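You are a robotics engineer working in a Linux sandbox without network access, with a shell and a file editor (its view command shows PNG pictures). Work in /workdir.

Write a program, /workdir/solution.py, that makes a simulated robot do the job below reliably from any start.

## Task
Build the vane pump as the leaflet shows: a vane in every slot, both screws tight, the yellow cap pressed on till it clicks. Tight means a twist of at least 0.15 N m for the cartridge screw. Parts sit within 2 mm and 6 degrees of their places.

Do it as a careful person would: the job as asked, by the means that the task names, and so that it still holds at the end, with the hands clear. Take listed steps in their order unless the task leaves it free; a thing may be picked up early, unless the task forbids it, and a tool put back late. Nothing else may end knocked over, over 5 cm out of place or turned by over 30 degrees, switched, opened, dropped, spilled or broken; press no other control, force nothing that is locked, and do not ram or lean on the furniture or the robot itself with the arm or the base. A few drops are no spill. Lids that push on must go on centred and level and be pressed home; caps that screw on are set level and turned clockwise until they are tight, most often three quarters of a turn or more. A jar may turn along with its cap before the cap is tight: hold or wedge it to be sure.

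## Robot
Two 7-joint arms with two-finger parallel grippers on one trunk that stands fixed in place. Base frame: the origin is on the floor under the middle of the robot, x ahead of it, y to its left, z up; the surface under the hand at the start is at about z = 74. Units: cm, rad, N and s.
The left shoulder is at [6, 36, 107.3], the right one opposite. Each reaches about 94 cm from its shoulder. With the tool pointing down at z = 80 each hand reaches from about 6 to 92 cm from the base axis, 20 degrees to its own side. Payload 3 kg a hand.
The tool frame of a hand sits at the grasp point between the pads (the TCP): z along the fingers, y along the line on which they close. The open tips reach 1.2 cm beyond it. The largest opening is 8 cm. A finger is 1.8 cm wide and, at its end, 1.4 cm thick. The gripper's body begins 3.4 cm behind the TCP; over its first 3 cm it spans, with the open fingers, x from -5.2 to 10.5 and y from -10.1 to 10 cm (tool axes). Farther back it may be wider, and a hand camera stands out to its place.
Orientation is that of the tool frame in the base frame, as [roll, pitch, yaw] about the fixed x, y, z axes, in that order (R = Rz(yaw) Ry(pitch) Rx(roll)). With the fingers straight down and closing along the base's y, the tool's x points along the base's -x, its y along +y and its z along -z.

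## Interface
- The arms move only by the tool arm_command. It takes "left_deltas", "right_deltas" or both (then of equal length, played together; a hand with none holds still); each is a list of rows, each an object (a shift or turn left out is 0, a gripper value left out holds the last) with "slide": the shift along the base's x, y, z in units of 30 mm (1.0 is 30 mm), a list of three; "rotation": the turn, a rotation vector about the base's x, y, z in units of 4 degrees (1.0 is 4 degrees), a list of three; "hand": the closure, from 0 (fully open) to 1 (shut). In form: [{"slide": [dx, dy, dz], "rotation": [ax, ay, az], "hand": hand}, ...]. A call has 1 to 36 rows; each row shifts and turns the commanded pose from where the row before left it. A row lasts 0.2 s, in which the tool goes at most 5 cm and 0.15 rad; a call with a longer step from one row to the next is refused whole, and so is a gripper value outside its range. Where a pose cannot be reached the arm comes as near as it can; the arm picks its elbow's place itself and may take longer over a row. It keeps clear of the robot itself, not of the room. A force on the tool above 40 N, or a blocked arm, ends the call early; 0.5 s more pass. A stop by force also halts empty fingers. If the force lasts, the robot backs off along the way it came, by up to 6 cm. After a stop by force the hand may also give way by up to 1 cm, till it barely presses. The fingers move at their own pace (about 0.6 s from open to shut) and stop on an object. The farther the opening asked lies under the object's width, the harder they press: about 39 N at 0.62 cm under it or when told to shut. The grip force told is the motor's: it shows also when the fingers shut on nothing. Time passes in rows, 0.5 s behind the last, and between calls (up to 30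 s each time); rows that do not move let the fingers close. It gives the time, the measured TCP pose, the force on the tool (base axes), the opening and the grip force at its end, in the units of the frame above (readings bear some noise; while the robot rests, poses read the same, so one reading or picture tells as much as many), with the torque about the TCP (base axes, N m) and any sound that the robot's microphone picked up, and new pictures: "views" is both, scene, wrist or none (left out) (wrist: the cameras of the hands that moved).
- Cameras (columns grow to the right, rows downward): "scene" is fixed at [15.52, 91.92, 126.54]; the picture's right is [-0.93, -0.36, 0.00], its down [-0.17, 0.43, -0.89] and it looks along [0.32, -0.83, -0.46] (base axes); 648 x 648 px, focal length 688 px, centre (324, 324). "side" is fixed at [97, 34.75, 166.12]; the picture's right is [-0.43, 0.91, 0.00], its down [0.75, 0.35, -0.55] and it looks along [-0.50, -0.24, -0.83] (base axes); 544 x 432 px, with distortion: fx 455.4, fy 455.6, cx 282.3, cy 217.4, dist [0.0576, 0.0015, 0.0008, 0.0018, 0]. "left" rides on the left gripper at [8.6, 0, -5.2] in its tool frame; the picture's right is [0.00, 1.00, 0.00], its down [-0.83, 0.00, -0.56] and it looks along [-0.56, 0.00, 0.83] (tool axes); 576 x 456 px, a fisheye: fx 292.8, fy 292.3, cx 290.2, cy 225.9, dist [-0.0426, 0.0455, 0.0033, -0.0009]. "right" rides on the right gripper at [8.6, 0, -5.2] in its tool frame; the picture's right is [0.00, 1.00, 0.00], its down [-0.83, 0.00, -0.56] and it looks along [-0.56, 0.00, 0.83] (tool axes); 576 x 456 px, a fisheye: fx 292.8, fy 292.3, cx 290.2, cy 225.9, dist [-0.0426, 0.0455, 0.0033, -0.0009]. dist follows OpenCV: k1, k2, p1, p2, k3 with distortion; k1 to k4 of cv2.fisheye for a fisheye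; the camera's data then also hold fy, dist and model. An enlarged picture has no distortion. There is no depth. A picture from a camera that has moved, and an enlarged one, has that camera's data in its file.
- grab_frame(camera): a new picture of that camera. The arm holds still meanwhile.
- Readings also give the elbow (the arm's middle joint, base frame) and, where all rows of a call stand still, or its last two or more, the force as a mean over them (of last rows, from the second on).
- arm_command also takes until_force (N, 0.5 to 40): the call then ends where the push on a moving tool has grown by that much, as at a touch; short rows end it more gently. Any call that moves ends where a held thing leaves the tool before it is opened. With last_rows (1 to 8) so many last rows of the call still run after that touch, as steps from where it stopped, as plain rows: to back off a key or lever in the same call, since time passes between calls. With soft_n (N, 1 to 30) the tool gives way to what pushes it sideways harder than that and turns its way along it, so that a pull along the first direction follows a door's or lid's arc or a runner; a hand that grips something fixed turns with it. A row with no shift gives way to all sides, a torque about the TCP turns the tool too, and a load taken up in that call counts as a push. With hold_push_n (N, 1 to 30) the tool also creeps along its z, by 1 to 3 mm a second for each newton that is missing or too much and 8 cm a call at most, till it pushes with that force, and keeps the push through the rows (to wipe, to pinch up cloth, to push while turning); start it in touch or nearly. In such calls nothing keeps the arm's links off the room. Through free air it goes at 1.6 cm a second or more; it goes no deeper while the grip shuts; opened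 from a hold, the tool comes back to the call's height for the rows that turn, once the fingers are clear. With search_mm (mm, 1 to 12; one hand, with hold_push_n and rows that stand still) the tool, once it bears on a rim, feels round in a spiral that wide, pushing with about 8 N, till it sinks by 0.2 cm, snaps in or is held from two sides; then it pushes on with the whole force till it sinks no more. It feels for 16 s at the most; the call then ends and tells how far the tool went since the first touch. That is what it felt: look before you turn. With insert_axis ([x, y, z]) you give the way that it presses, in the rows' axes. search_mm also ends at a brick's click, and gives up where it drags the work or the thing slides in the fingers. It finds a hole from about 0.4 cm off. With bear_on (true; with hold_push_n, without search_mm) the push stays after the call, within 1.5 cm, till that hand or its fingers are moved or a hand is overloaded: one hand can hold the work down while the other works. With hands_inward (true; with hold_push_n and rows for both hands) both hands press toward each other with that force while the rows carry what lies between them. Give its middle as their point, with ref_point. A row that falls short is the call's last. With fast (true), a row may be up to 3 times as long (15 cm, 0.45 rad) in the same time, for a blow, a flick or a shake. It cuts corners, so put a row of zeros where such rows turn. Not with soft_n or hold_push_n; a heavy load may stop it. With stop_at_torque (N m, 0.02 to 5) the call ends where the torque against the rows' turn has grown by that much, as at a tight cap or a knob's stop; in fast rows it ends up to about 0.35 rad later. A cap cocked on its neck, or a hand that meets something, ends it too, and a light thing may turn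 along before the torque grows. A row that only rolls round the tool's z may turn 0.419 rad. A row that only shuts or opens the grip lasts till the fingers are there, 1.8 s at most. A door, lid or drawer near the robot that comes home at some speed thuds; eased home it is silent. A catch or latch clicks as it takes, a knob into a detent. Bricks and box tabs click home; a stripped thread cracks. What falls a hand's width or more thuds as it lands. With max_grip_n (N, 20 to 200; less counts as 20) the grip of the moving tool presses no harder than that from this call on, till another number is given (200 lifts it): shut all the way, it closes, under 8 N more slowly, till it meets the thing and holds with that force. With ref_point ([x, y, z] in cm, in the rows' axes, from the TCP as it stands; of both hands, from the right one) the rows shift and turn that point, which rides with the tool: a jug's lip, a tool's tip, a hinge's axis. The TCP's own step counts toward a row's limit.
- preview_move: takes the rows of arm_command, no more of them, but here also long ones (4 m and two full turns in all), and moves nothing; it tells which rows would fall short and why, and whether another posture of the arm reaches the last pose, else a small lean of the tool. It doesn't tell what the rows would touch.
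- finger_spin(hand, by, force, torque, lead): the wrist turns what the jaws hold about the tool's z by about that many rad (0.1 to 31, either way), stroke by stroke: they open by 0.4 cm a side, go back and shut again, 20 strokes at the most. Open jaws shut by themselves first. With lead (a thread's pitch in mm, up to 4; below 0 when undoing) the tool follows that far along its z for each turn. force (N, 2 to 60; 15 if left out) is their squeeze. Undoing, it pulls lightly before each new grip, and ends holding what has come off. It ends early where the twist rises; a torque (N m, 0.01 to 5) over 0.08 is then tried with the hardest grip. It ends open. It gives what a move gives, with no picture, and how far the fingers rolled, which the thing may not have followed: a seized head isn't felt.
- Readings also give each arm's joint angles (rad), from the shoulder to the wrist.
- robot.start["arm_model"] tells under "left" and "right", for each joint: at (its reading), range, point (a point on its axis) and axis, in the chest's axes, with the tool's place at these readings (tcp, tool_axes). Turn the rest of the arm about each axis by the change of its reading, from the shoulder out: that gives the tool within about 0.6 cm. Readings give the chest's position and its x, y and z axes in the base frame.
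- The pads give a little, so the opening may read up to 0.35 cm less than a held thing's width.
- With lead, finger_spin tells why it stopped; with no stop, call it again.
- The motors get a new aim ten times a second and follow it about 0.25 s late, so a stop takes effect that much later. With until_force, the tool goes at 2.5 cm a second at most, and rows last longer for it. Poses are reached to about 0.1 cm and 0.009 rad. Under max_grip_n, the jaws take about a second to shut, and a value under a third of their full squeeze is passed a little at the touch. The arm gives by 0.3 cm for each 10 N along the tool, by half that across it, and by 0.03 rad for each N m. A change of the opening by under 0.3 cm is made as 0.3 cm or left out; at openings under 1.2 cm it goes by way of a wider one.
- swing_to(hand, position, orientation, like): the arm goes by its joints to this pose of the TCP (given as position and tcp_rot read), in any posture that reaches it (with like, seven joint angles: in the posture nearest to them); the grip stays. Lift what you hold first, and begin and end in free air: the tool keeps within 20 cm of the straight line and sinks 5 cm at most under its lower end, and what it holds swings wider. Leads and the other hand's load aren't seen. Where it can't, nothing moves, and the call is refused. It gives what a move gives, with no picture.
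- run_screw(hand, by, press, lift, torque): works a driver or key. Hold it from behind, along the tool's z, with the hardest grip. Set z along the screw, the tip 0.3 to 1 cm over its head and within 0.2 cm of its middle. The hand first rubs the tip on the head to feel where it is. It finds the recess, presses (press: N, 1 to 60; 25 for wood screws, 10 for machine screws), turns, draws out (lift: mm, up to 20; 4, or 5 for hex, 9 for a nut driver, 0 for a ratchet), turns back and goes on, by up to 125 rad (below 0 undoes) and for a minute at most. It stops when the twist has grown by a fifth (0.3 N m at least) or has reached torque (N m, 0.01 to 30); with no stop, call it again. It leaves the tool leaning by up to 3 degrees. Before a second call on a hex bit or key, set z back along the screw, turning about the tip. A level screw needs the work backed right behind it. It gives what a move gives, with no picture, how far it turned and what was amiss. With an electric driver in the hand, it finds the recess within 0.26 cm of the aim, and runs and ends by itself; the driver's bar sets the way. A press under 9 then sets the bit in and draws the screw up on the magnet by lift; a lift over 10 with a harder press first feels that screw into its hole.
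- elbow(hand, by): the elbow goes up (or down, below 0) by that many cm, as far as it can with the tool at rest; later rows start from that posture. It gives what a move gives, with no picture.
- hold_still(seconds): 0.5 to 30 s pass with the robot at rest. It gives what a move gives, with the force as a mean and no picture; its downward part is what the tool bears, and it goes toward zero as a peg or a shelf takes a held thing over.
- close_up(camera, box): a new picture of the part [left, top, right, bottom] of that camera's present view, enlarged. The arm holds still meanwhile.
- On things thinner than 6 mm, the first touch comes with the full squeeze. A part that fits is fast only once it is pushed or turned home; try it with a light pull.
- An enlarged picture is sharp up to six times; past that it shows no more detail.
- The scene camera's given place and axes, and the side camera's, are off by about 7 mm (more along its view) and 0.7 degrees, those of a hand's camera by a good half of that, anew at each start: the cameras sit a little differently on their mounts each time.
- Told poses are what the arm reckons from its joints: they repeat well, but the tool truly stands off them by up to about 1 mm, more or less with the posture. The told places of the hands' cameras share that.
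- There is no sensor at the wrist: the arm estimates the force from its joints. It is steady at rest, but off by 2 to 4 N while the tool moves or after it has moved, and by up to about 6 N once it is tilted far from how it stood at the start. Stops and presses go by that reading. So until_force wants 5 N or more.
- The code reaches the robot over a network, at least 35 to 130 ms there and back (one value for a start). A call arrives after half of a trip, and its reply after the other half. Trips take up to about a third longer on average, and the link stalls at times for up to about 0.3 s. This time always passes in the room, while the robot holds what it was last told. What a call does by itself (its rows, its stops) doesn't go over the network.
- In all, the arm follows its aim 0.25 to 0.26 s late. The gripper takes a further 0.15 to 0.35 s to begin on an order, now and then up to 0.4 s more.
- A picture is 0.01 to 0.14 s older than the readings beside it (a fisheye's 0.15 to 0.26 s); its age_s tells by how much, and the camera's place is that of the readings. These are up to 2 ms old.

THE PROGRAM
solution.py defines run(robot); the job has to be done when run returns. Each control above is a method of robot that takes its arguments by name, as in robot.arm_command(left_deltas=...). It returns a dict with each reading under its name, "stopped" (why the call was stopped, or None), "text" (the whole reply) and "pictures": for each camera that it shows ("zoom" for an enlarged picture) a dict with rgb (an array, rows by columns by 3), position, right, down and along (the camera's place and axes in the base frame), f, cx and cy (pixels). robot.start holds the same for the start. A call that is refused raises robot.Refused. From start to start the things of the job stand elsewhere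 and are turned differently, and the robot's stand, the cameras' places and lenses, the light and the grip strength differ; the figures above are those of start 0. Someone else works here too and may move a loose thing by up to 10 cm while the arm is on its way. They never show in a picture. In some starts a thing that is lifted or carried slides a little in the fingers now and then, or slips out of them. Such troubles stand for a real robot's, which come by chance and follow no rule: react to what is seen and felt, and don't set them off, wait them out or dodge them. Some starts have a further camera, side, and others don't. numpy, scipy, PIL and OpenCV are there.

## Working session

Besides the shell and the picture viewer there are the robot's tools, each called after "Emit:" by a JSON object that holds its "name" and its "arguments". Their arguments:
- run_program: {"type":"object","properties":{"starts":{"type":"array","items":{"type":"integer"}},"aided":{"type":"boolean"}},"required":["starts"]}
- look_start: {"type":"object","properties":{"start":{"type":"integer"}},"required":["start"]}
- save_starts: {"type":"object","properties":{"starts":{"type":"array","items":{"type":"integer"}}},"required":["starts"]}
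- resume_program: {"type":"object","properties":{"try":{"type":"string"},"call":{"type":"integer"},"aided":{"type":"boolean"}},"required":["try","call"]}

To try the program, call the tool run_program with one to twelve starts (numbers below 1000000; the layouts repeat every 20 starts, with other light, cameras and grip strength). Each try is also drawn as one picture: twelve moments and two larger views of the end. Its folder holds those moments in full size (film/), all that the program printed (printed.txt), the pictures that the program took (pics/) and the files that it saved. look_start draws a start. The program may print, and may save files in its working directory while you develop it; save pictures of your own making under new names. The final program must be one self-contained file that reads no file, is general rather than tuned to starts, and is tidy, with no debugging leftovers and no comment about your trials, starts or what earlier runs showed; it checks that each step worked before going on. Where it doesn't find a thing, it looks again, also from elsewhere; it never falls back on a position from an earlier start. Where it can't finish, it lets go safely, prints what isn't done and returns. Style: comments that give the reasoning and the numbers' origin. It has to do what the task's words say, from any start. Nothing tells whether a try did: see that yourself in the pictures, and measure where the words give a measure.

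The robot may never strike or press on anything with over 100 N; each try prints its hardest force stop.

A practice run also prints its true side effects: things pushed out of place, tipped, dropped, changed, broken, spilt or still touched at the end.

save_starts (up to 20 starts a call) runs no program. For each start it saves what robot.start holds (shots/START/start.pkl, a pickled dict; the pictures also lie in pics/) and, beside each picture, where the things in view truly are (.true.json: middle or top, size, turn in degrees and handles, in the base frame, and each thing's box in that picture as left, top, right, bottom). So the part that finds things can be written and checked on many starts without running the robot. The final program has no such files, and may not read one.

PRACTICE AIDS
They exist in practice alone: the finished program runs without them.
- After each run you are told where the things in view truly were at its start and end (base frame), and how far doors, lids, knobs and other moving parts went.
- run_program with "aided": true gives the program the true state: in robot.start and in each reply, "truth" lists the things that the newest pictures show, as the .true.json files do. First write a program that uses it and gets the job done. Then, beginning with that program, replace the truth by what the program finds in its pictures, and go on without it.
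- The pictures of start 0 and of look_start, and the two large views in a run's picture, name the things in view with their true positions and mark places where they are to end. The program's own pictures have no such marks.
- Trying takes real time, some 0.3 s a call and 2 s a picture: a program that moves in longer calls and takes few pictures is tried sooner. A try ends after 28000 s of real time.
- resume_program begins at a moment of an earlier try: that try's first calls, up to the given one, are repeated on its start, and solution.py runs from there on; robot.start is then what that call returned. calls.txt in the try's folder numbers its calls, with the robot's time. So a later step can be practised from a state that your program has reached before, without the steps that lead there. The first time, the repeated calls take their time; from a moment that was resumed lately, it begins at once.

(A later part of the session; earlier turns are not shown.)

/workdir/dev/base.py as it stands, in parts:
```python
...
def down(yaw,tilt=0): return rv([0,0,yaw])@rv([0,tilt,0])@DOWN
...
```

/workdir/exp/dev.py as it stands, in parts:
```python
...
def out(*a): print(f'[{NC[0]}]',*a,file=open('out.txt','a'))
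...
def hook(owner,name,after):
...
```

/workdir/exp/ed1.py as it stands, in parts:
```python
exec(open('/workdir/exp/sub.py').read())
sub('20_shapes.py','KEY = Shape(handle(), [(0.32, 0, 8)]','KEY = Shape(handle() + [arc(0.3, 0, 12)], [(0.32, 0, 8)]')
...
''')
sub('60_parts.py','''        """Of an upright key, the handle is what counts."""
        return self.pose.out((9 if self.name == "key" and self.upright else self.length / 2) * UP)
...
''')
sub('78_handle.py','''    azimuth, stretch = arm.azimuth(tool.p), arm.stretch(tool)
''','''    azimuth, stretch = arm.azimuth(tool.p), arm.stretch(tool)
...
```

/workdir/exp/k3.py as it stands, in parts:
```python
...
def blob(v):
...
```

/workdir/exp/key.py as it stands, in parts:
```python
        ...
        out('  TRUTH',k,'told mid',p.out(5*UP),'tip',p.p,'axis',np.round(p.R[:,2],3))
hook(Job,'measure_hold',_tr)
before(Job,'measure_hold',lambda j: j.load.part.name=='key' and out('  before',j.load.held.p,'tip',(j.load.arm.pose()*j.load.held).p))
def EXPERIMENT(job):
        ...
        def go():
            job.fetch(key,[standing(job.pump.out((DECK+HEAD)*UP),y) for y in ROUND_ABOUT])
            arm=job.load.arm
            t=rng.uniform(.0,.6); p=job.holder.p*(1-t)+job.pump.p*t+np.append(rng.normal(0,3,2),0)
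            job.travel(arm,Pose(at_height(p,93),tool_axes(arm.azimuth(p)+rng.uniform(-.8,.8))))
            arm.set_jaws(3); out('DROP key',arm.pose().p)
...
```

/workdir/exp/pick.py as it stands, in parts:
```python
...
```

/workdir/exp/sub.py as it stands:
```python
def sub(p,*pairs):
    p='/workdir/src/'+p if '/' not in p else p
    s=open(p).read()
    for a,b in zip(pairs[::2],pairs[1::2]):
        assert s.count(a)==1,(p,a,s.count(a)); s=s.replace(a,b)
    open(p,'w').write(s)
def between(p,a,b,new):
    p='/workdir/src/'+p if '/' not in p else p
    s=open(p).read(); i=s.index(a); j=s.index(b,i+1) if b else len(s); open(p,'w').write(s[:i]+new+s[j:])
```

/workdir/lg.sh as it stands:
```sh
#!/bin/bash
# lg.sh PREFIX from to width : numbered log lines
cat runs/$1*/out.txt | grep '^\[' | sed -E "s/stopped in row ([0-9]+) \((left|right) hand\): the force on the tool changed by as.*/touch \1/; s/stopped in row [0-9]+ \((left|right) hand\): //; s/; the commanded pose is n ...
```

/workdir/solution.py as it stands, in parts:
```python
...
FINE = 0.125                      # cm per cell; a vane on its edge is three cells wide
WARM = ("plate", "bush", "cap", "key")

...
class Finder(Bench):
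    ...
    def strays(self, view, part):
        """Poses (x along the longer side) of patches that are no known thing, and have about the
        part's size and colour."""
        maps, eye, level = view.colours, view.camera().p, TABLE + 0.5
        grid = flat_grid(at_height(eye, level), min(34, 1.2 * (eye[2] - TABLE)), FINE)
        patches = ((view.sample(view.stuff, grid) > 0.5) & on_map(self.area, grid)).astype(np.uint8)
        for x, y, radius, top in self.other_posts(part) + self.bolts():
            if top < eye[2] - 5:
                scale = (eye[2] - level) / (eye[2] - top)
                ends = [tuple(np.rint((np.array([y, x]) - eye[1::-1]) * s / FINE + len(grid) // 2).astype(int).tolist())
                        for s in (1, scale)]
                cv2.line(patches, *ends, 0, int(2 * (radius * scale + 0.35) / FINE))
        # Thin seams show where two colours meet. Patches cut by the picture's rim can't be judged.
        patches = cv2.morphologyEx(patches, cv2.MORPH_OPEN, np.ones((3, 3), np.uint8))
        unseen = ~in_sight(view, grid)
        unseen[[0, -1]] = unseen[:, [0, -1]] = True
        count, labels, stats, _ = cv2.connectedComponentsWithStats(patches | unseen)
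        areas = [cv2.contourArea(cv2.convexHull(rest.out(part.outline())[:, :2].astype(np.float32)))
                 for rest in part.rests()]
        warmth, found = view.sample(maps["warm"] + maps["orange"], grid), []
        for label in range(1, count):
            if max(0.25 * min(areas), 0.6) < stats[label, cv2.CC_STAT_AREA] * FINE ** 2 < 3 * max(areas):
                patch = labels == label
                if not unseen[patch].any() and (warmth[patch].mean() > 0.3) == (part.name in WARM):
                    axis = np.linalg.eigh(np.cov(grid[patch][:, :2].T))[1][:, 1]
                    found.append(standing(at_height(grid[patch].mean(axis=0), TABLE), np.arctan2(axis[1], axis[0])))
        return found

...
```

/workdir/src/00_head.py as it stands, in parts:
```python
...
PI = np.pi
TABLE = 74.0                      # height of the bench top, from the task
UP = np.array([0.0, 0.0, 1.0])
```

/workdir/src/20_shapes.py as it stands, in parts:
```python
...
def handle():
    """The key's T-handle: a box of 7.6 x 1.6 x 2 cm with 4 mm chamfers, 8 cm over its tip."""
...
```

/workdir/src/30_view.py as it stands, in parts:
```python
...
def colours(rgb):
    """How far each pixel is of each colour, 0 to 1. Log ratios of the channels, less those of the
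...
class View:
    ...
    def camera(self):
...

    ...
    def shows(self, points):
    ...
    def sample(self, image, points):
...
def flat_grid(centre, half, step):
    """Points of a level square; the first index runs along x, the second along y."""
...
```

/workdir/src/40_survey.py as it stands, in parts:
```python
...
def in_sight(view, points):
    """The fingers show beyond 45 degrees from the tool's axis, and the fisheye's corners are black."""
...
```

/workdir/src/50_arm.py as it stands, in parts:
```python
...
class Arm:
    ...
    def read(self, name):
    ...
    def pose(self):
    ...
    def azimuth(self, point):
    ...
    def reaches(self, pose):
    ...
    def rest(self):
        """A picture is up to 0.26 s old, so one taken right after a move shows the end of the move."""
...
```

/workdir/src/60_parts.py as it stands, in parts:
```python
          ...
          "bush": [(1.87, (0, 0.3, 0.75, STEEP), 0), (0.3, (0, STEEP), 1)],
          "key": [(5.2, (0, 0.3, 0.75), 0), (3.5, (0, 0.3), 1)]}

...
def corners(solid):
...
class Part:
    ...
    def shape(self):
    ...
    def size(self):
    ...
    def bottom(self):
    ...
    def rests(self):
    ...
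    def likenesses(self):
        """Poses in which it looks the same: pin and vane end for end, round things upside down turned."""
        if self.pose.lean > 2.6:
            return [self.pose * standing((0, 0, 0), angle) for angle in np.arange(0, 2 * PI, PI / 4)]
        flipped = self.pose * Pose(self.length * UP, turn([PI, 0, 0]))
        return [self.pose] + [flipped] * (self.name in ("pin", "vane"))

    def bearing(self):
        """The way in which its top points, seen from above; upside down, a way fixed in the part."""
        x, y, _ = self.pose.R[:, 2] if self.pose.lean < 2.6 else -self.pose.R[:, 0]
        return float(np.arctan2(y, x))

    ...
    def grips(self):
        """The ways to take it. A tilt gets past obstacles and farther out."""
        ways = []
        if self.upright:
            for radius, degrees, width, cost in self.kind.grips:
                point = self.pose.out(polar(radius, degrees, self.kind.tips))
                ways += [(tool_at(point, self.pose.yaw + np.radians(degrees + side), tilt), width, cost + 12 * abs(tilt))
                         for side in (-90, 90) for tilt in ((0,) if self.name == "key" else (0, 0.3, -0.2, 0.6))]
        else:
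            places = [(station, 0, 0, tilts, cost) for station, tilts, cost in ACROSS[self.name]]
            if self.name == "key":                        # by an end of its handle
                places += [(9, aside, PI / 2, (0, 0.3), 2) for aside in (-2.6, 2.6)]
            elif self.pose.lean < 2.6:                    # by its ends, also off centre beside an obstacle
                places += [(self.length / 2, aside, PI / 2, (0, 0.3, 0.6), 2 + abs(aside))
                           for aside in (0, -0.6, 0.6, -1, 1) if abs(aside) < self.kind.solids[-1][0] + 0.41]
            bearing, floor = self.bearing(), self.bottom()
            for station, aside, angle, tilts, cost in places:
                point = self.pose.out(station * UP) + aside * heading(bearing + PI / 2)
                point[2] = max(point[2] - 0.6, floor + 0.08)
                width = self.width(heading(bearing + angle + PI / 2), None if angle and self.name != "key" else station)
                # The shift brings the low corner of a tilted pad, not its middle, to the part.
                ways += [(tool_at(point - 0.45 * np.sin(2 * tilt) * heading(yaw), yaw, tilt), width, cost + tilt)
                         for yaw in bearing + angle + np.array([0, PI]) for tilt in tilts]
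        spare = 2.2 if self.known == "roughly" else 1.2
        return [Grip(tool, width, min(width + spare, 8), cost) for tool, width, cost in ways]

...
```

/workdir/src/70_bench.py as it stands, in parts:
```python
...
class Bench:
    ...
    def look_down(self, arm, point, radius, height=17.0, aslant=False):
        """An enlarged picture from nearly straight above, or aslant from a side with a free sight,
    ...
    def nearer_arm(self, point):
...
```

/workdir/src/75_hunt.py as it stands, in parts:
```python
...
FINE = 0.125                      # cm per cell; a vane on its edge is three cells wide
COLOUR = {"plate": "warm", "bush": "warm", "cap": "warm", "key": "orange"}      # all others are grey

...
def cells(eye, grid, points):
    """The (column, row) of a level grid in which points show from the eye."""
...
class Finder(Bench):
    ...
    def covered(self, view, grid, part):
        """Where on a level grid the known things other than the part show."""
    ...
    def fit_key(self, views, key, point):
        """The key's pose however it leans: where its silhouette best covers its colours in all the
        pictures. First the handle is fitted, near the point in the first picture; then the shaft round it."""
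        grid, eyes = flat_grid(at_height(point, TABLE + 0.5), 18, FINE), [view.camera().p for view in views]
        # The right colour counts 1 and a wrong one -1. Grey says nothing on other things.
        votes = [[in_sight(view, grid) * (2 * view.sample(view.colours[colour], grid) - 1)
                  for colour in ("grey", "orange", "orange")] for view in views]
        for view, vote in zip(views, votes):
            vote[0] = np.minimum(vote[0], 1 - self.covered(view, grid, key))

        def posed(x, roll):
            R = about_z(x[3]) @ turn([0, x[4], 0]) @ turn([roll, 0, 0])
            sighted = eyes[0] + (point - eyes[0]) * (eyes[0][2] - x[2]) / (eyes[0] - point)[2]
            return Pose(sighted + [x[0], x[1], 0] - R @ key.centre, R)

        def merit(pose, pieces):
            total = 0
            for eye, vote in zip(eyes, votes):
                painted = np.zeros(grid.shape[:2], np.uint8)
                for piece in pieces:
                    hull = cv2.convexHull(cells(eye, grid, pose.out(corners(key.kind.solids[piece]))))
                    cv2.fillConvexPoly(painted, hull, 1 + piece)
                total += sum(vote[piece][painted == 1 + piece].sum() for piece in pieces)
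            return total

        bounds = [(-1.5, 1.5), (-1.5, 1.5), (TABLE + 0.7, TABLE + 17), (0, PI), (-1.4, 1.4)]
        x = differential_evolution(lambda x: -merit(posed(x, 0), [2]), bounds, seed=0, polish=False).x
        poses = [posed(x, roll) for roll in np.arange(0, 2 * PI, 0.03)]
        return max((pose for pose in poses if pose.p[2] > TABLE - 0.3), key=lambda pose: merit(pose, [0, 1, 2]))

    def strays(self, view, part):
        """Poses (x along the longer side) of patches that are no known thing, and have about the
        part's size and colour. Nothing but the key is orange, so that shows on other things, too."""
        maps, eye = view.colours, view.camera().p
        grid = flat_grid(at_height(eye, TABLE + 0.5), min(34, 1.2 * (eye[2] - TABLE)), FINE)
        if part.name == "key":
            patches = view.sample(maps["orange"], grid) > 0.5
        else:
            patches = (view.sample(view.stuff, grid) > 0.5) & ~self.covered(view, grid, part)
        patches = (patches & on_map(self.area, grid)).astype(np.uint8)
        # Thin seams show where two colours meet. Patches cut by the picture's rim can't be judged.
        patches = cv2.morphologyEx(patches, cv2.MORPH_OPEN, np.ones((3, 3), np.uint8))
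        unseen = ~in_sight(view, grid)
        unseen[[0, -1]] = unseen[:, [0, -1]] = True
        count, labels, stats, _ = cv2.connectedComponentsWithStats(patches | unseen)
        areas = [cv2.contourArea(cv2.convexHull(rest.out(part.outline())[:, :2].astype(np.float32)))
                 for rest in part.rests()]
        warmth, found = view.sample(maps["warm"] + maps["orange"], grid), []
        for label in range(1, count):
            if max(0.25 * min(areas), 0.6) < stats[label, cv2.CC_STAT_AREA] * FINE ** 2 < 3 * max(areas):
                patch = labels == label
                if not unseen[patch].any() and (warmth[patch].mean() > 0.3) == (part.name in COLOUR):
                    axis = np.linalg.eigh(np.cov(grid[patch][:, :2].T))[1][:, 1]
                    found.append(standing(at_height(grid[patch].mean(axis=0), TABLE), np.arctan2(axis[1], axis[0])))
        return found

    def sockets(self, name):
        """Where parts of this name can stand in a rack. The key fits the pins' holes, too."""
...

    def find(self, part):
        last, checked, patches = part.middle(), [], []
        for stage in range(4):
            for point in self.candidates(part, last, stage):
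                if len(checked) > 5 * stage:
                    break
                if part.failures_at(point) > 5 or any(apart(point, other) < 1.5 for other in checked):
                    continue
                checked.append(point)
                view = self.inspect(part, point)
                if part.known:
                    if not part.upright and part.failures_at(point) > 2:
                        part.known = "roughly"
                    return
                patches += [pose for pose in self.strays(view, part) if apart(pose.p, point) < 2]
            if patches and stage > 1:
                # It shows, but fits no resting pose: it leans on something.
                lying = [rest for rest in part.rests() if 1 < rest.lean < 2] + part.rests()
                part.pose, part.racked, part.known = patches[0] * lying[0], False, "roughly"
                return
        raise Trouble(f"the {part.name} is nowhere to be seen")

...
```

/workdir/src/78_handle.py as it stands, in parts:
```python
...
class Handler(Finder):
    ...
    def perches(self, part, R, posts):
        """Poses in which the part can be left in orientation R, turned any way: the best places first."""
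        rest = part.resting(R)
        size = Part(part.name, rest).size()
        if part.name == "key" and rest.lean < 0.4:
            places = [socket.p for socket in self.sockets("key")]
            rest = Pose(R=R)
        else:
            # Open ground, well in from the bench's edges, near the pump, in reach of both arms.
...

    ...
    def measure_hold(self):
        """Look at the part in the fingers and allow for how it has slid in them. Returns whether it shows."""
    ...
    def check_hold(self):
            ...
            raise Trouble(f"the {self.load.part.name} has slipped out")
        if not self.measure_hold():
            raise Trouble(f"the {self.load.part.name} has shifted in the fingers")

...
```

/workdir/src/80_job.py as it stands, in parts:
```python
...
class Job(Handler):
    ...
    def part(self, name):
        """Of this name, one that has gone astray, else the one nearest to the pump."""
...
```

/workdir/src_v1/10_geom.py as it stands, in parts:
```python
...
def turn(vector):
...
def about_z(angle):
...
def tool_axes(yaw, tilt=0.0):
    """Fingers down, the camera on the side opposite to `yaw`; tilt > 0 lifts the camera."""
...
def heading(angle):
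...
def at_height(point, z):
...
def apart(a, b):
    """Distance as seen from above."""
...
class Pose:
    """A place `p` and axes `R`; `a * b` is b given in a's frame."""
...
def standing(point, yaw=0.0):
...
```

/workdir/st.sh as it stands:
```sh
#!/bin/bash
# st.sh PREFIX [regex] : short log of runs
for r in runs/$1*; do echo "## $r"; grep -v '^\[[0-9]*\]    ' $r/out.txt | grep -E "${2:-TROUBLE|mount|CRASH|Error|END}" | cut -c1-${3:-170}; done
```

View /workdir/m1.png

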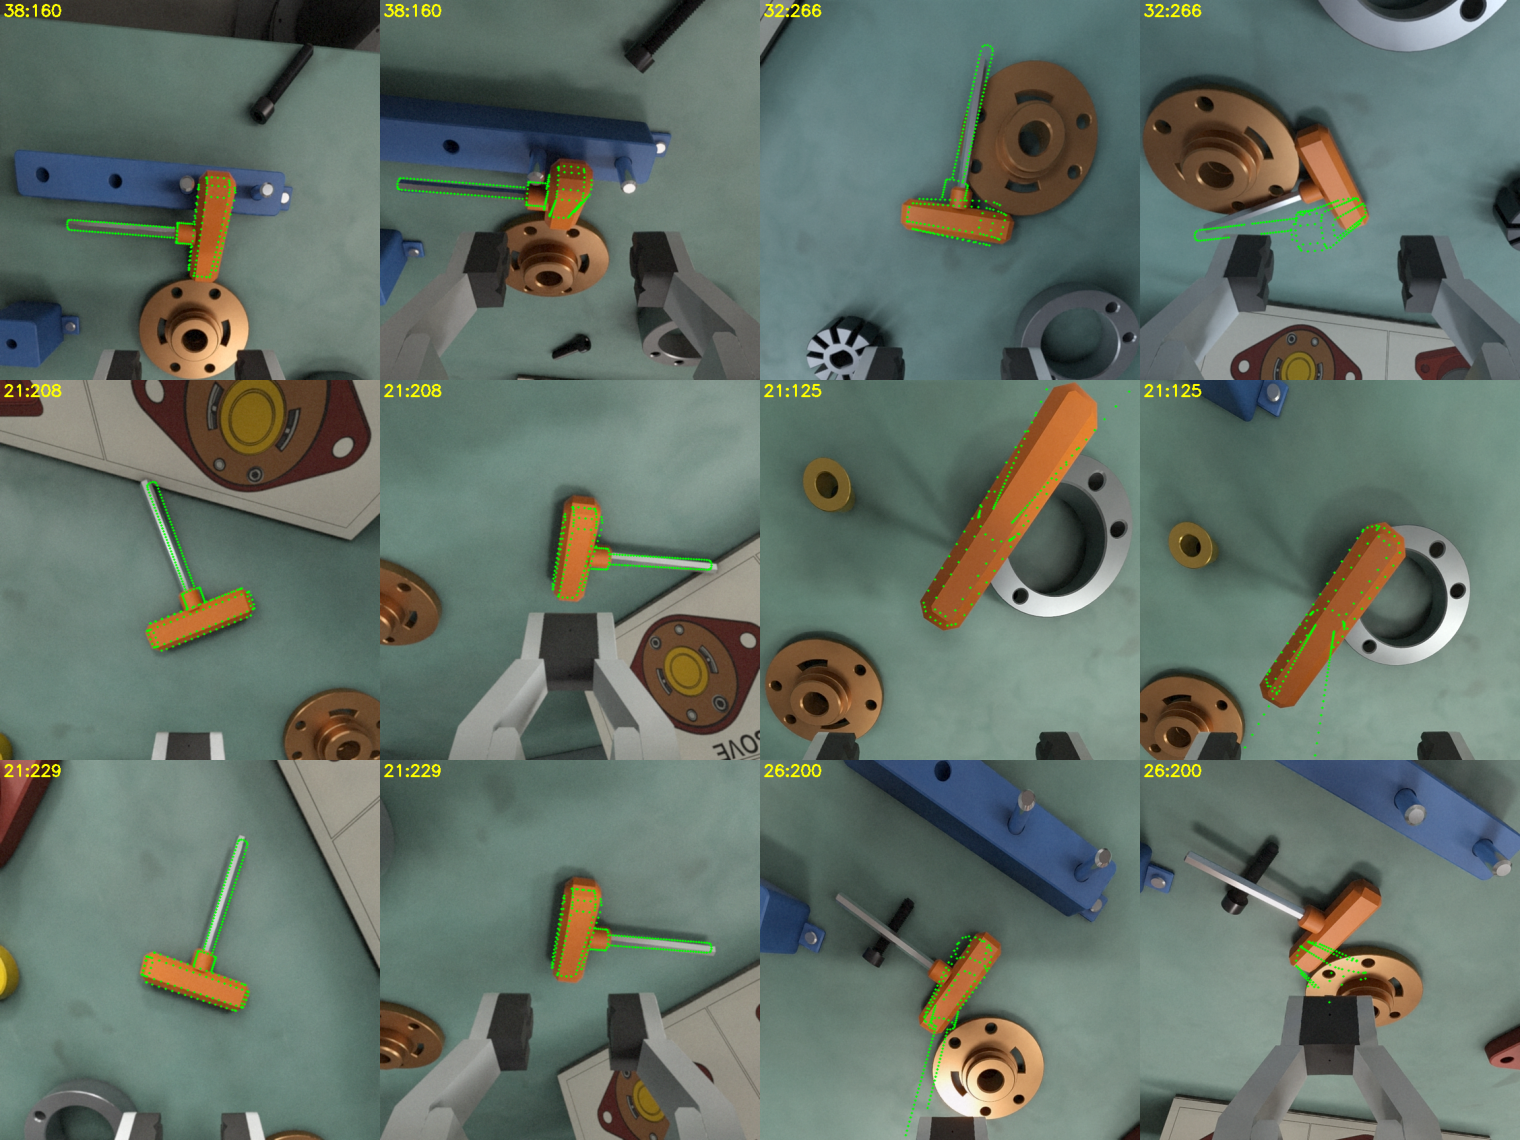

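```bash
cd /workdir; python3 - <<'E'
exec(open('exp/sub.py').read())
between('75_hunt.py','        # The right colour counts 1 and','        def posed','''        # The right colour counts 1 and a wrong one -1. Grey on other things says nothing; nor does
        # a warm tone, which glare on the handle has, too.
        votes = []
        for view in views:
            grey, warm, orange = (view.sample(view.colours[name], grid) for name in ("grey", "warm", "orange"))
            votes.append([np.minimum(2 * grey - 1, in_sight(view, grid) & ~self.covered(view, grid, key))]
                         + [view.shows(grid) * (2 * orange + warm - 1)] * 2)

''')
sub('75_hunt.py','''        return max((pose for pose in poses if pose.p[2] > TABLE - 0.3), key=lambda pose: merit(pose, [0, 1, 2]))
''','''        # Where the shaft doesn't show, it points down.
        return max((pose for pose in poses if pose.p[2] > TABLE - 0.3),
                   key=lambda pose: merit(pose, [0, 1, 2]) - 10 * pose.p[2])
''',
'''                patches += [pose for pose in self.strays(view, part) if apart(pose.p, point) < 2]
            if patches and stage > 1:
                # It shows, but fits no resting pose: it leans on something.
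                lying = [rest for rest in part.rests() if 1 < rest.lean < 2] + part.rests()
                part.pose, part.racked, part.known = patches[0] * lying[0], False, "roughly"
                return
''','''                patches += [(view, pose) for pose in self.strays(view, part) if apart(pose.p, point) < 1 + part.size() / 2]
            if patches and (stage > 1 or part.name == "key"):
                return self.find_leaning(part, *patches[0])
''',
'''    def find(self, part):''','''    def find_leaning(self, part, view, patch):
        """A part that shows as this patch but fits no resting pose leans on something."""
        if part.name == "key":
            arm, point = self.nearer_arm(patch.p), patch.out(0.5 * UP)
            asides = [side * 7 * heading(arm.azimuth(point) + PI / 2) for side in (-1, 1)]
            part.pose = self.fit_key([view] + [self.look_down(arm, point + aside, 20, 26) for aside in asides], part, point)
        else:
            part.pose = patch * ([rest for rest in part.rests() if 1 < rest.lean < 2] + part.rests())[0]
        part.racked, part.known = False, "roughly"

    def find(self, part):''',
'''COLOUR = {"plate": "warm", "bush": "warm", "cap": "warm", "key": "orange"}      # all others are grey''','''WARM = ("plate", "bush", "cap", "key")''','(part.name in COLOUR)','(part.name in WARM)')
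sub('60_parts.py','''            return [self.pose * standing((0, 0, 0), angle) for angle in np.arange(0, 2 * PI, PI / 4)]''','''            return [self.pose * standing((0, 0, 0), angle) for angle in np.arange(0, 2 * PI, self.shape.period or PI / 4)]''',
'else -self.pose.R[:, 0]','else -self.pose.R[:, 1]',
'"key": [(5.2, (0, 0.3, 0.75), 0), (3.5, (0, 0.3), 1)]}','"key": [(5.2, (0, 0.3, 0.75), 0), (2.5, (0, 0.3, 0.75), 1)]}',
'''                point = self.pose.out(station * UP) + aside * heading(bearing + PI / 2)
''','''                across = self.pose.R[:, 0] if self.name == "key" else heading(bearing + PI / 2)
                point = self.pose.out(station * UP) + aside * across
''')
sub('78_handle.py','''            self.measure_hold()
            tool = goal''','''            if held.lean > PI - 0.3:              # held by its shaft, it is known better from how it lay
                self.measure_hold()
            tool = goal''')
sub('exp/key.py','''            t=rng.uniform(.0,.6); p=job.holder.p*(1-t)+job.pump.p*t+np.append(rng.normal(0,3,2),0)
''','''            for gap in np.linspace(13,0,300):
                t=rng.uniform(.0,1); p=job.holder.p*(1-t)+job.pump.p*t+np.append(rng.normal(0,4,2),0)
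                if all(apart(p,q.pose.p)>gap for q in job.parts if q.name in('ring','plate','rotor','bush','pin','screw')) and arm.reaches(Pose(at_height(p,93),tool_axes(arm.azimuth(p)))): break
''',"hook(Job,'measure_hold',_tr)\n","")
E
timeout 500 python3 exp/k3.py; grep -n "period" src/20_shapes.py | head -5
```

```text
38 160 [ 50.388 -31.462  78.354] 1.32 75.8 0 0.6
32 266 [ 79.854 -12.017  75.019] 1.63 73.32 0 0.5
21 208 [77.576  0.969 74.735] 1.54 73.12 0 0.5
21 125 [62.175 -8.569 82.308] 0.32 73.65 0 0.5
21 229 [72.134  4.94  75.013] 1.54 73.26 0 0.5
26 200 [ 40.903 -16.289  74.747] 1.51 73.04 0 0.8
28:    what lies behind them. period is the turn about z after which the part looks the same.
31:    def __init__(self, edges=(), rounds=(), boxes=(), outlined=False, period=0.0):
33:        self.outlined, self.period = outlined, period
121:             + ports(FACE, 2.115, 2.6, 16.8, (45, 135, 225, 315)), SHAFT, period=PI)
122:RING = Shape(ring_top(THICK), period=PI)
```

View /workdir/m1.png

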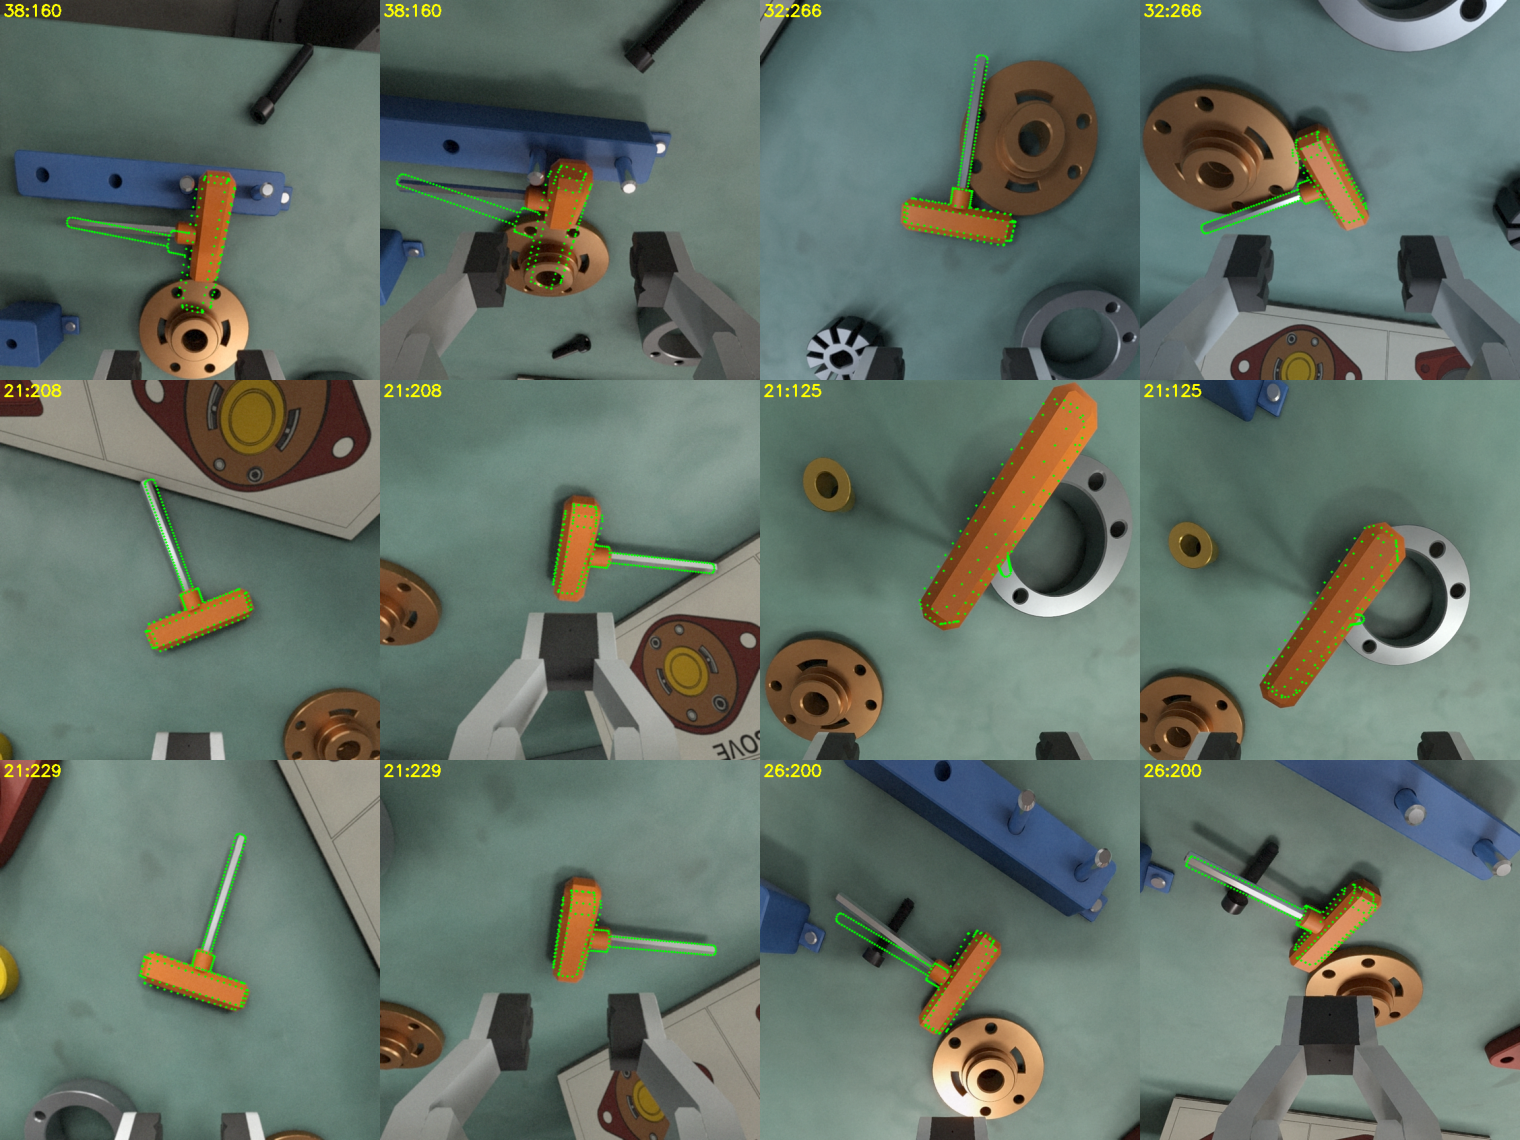

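```bash
cd /workdir; python3 - <<'E'
exec(open('exp/sub.py').read())
between('75_hunt.py','    def fit_key','    def strays','''    def fit_key(self, views, key, point):
        """The key's pose however it leans: where its silhouette best covers its colours in all the pictures.
        The handle is fitted first, near the point in the first picture; then the shaft is swung round it."""
        grid, eyes = flat_grid(at_height(point, TABLE + 0.5), 18, FINE), [view.camera().p for view in views]
        pieces = [corners(solid) for solid in key.kind.solids[:2]] + [np.vstack(handle())[:, :3]]
        # The right colour counts 1 and a wrong one -1. Grey on other things says nothing, and a
        # warm tone little, as glare on the handle has it too.
        votes = []
        for view in views:
            grey, warm, orange = (view.sample(view.colours[name], grid) for name in ("grey", "warm", "orange"))
            votes.append([np.minimum(2 * grey - 1, in_sight(view, grid) & ~self.covered(view, grid, key))]
                         + [view.shows(grid) * (2 * orange + 0.6 * warm - 1)] * 2)

        def posed(x):
            R = about_z(x[3]) @ turn([0, x[4], 0]) @ turn([x[5], 0, 0])
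            sighted = eyes[0] + (point - eyes[0]) * (eyes[0][2] - x[2]) / (eyes[0] - point)[2]
            return Pose(sighted + [x[0], x[1], 0] - R @ key.centre, R)

        def misfit(x, chosen=(0, 1, 2)):
            pose = posed(x)
            total = 10 * abs(pose.p[2] - TABLE) * (0 in chosen)       # a shaft that doesn't show points down
            for eye, vote in zip(eyes, votes):
                painted = np.zeros(grid.shape[:2], np.uint8)
                for index in chosen:
                    cv2.fillConvexPoly(painted, cv2.convexHull(cells(eye, grid, pose.out(pieces[index]))), 1 + index)
                total -= sum(vote[index][painted == 1 + index].sum() for index in chosen)
            return total

        bounds = [(-1.5, 1.5), (-1.5, 1.5), (TABLE + 0.7, TABLE + 17), (0, PI), (-1.4, 1.4), (0, PI)]
        x = differential_evolution(misfit, bounds, args=([2],), seed=0, polish=False).x
        x = min((np.append(x[:5], roll) for roll in np.arange(0, 2 * PI, 0.03)), key=misfit)
        play = np.array([0.4, 0.4, 0.8, 0.15, 0.3, 0.2])
        return posed(differential_evolution(misfit, np.c_[x - play, x + play], x0=x, seed=0, polish=False).x)

''')
E
timeout 500 python3 exp/k3.py
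```

```text
38 160 [ 49.799 -31.112  76.502] 1.57 73.95 0 1.8
32 266 [ 79.868 -11.999  74.774] 1.65 73.49 0 2.5
21 208 [77.554  0.975 74.673] 1.58 73.77 0 1.7
21 125 [62.174 -8.5   82.724] 0.15 73.77 0 1.4
21 229 [72.078  4.949 74.659] 1.58 73.77 0 1.6
26 200 [ 40.839 -16.24   74.622] 1.71 73.29 0 2.9
```

View /workdir/m1.png

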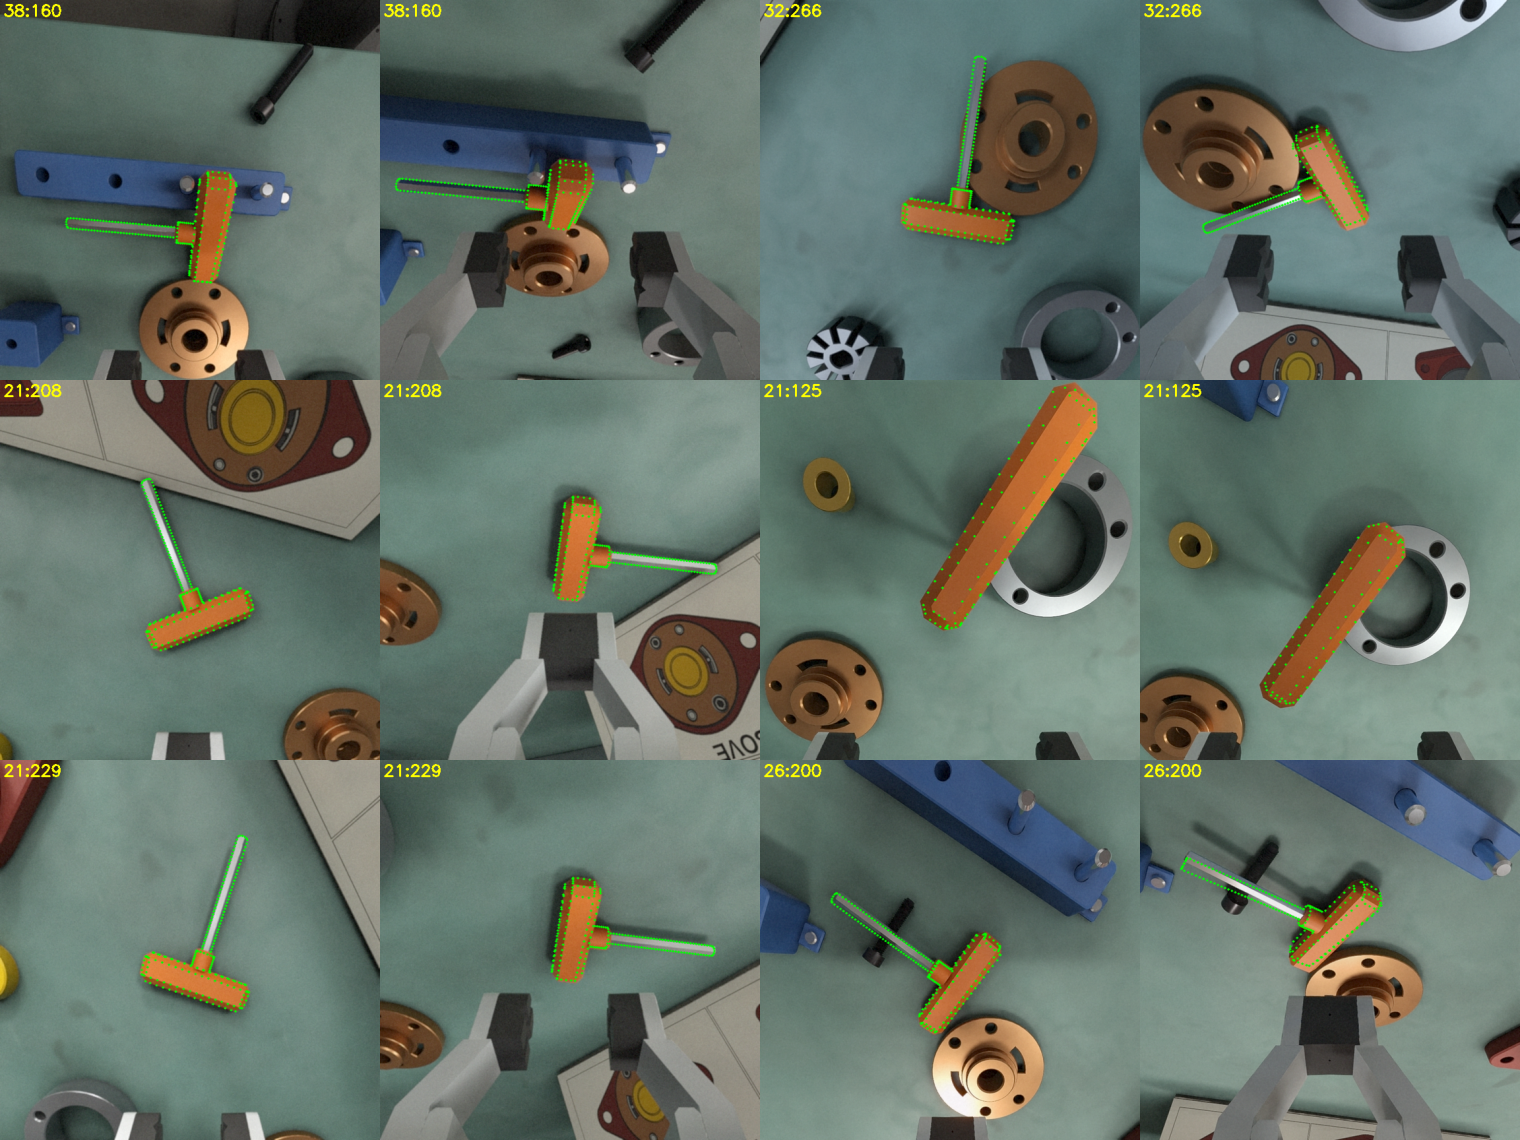

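```bash
cd /workdir; python3 - <<'E'
exec(open('exp/sub.py').read())
sub('60_parts.py','bearing, floor = self.bearing(), self.bottom()','bearing, floor = self.bearing(), max(self.bottom(), TABLE)')
sub('78_handle.py','''            places = [socket.p for socket in self.sockets("key")]
            rest = Pose(R=R)
''','''            places, rest = [socket.p for socket in self.sockets("key")], Pose()
''')
E
./lg.sh 033_start35 380 397 150 22; ./st.sh 033_start35 '===|TROUBLE|take|found|set_down|seated' 110 | sed -n '/\[396\]/,/step 12/p' | head -24; ./lg.sh 033_start41 474 484 130 12
```

```text
[380] locate#380 PUMP_WITH_ROTOR [ 32.96 -13.35 74. ] y-145.9 l0.2 d=[-0.01 -0.01 0. ] q=0.77
[381] height#381 VANE rise=-0.10 q=0.92
[382] r n3 t=578.9 p=[ 33.65 -11.3 87.02] e=[-0.04 0.1 -0.04] r=[-1 1 -1] F=[1.8, 1.1, -1.5] o=0.3
[383] r n9 {uf8} t=581.3 p=[ 33.69 -11.39 82.73] e=[ 0. 0.01 -0.03] r=[-1 0 -3] F=[0.9, 0.5, -1.1] o=0.3
[384] r n5 {uf8} t=583.2 p=[ 33.69 -11.34 81.63] e=[0. 0.06 0.07] r=[-1 0 -1] F=[1.0, 0.7, -0.7] o=0.3 STOP touch 5
[385] r n1 t=584.0 p=[ 33.65 -11.43 81.63] e=[-0.01 -0.01 0. ] r=[ 2 -1 0] F=[1.6, 0.2, -0.2] o=0.3
[386] r n1 t=585.5 p=[ 33.64 -11.43 81.62] e=[-0.02 -0.01 -0.01] r=[0 0 0] F=[0.9, -0.2, 0.1] o=1.29
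[387] r n5 t=587.1 p=[ 33.68 -11.49 87.62] e=[ 0.02 -0.07 -0.01] r=[ 2 -1 -3] F=[-0.1, 0.1, -1.6] o=1.29
[388] r n3 t=588.3 p=[ 32.41 -14.75 87.48] e=[-0.05 0.03 -0.02] r=[ 4 -2 -3] F=[0.7, 0.1, -0.7] o=1.29
[390] locate#390 PUMP_WITH_ROTOR [ 32.96 -13.39 74. ] y-146.1 l0.1 d=[-0.02 -0.02 0. ] q=0.92
[391] r n4 t=591.0 p=[ 32.84 -14.87 87.49] e=[-0.01 0.02 -0.01] r=[2 0 2] F=[-0.1, 0.4, 0.8] o=1.29
[393] locate#393 PUMP_WITH_ROTOR [ 32.96 -13.37 74.02] y-146.1 l0.1 d=[-0.01 0.02 0.02] q=0.98
[394] r n3 t=593.5 p=[ 32.84 -14.86 87.5 ] e=[-0.01 0.01 0. ] r=[2 0 0] F=[-0.2, 0.4, 0.7] o=1.29
[396] locate#396 PUMP_WITH_ROTOR [ 32.96 -13.37 74.02] y-146.1 l0.1 d=[0. 0.01 0.02] q=0.98
[396] seated vane False
[396] TROUBLE the vane doesn't show in its seat
[397] r n3 t=596.1 p=[ 32.84 -14.86 87.5 ] e=[-0.01 0.01 0. ] r=[2 0 0] F=[-0.2, 0.4, 0.7] o=1.29
[396]  seated vane False
[396] TROUBLE the vane doesn't show in its seat
[405]  seated vane False
[531] TROUBLE the vane is nowhere to be seen
[535]  seated vane True
[535] === step 12 vane sim 805.5 real 879
[476] r n4 t=684.5 p=[54.93 21.38 91.41] e=[ 0.02 -0.01 0.01] r=[-1 0 -2] F=[1.0, -0.9, -5.8] o=4.17
[478] locate#478 PUMP_WITH_RING [60.59 20.05 74. ] y-178.4 l0.0 d=[0.16 0.02 0. ] q=0.75
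[478] TROUBLE the pump wasn't where it had been
[479] r n1 t=686.9 p=[54.93 21.38 91.41] e=[ 0.02 -0.01 0.01] r=[-1 0 -2] F=[1.2, -0.5, -5.8] o=4.17
[479] set_down [42. 20. 74.] y-135.0 l0.0 tilt -0.00
[480] r n16 t=690.8 p=[41.99 19.91 80.14] e=[-0. -0.07 0.04] r=[2 2 2] F=[0.3, -0.2, -6.1] o=4.17
[481] r n8 {uf8} t=692.9 p=[42.06 19.97 76.46] e=[ 0.07 -0.01 -0.04] r=[2 2 2] F=[-0.4, -1.4, -4.3] o=4.17
[482] r n13 {uf6} t=694.6 p=[42.01 20. 76.15] e=[0.02 0.02 1.55] r=[2 2 2] F=[-0.7, -0.8, -2.8] o=4.17 STOP touch 6
[483] r n1 t=695.8 p=[42.02 20. 76.16] e=[0.01 0. 0.01] r=[0 0 0] F=[-0.6, -1.1, 0.5] o=4.68
[484] r n5 t=697.4 p=[42. 19.95 82.14] e=[-0.01 -0.04 -0.01] r=[0 0 0] F=[-1.3, -1.5, -1.1] o=4.68
```

```bash
cd /workdir; python3 exp/pick.py 4 400 033_35:390 033_35:393 033_35:396 033_35:535 033_41:472 033_41:478 033_34:591 033_34:597 -n; ./lg.sh 033_start34 584 604 130 24 | grep -v " r n\| l n"; ./lg.sh 033_start41 466 476 130 12 | grep -v " r n\| l n"
```

```text
[587] locate#587 PUMP_CLOSED [63.88 19.98 74.03] y-171.1 l0.1 d=[-0.01 -0.01 0.03] q=0.77
[588] height#588 SCREW rise=-0.10 q=0.71
[597] seated screw False
[597] TROUBLE the screw doesn't show in its seat
[602] locate#602 PUMP_CLOSED [64. 20.02 73.94] y-170.8 l0.3 d=[ 0.13 0.04 -0.06] q=0.90
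[602] height#602 SCREW_HEAD rise=-0.00 q=0.90
[602] seated screw True
[602] === step 19 tightening sim 884.5 real 989
[468] height#468 PLATE rise=-0.10 q=0.86
[472] locate#472 PUMP_WITH_RING [60.53 20.17 74.16] y-178.6 l1.0 d=[0.1 0.14 0.16] q=0.42
```

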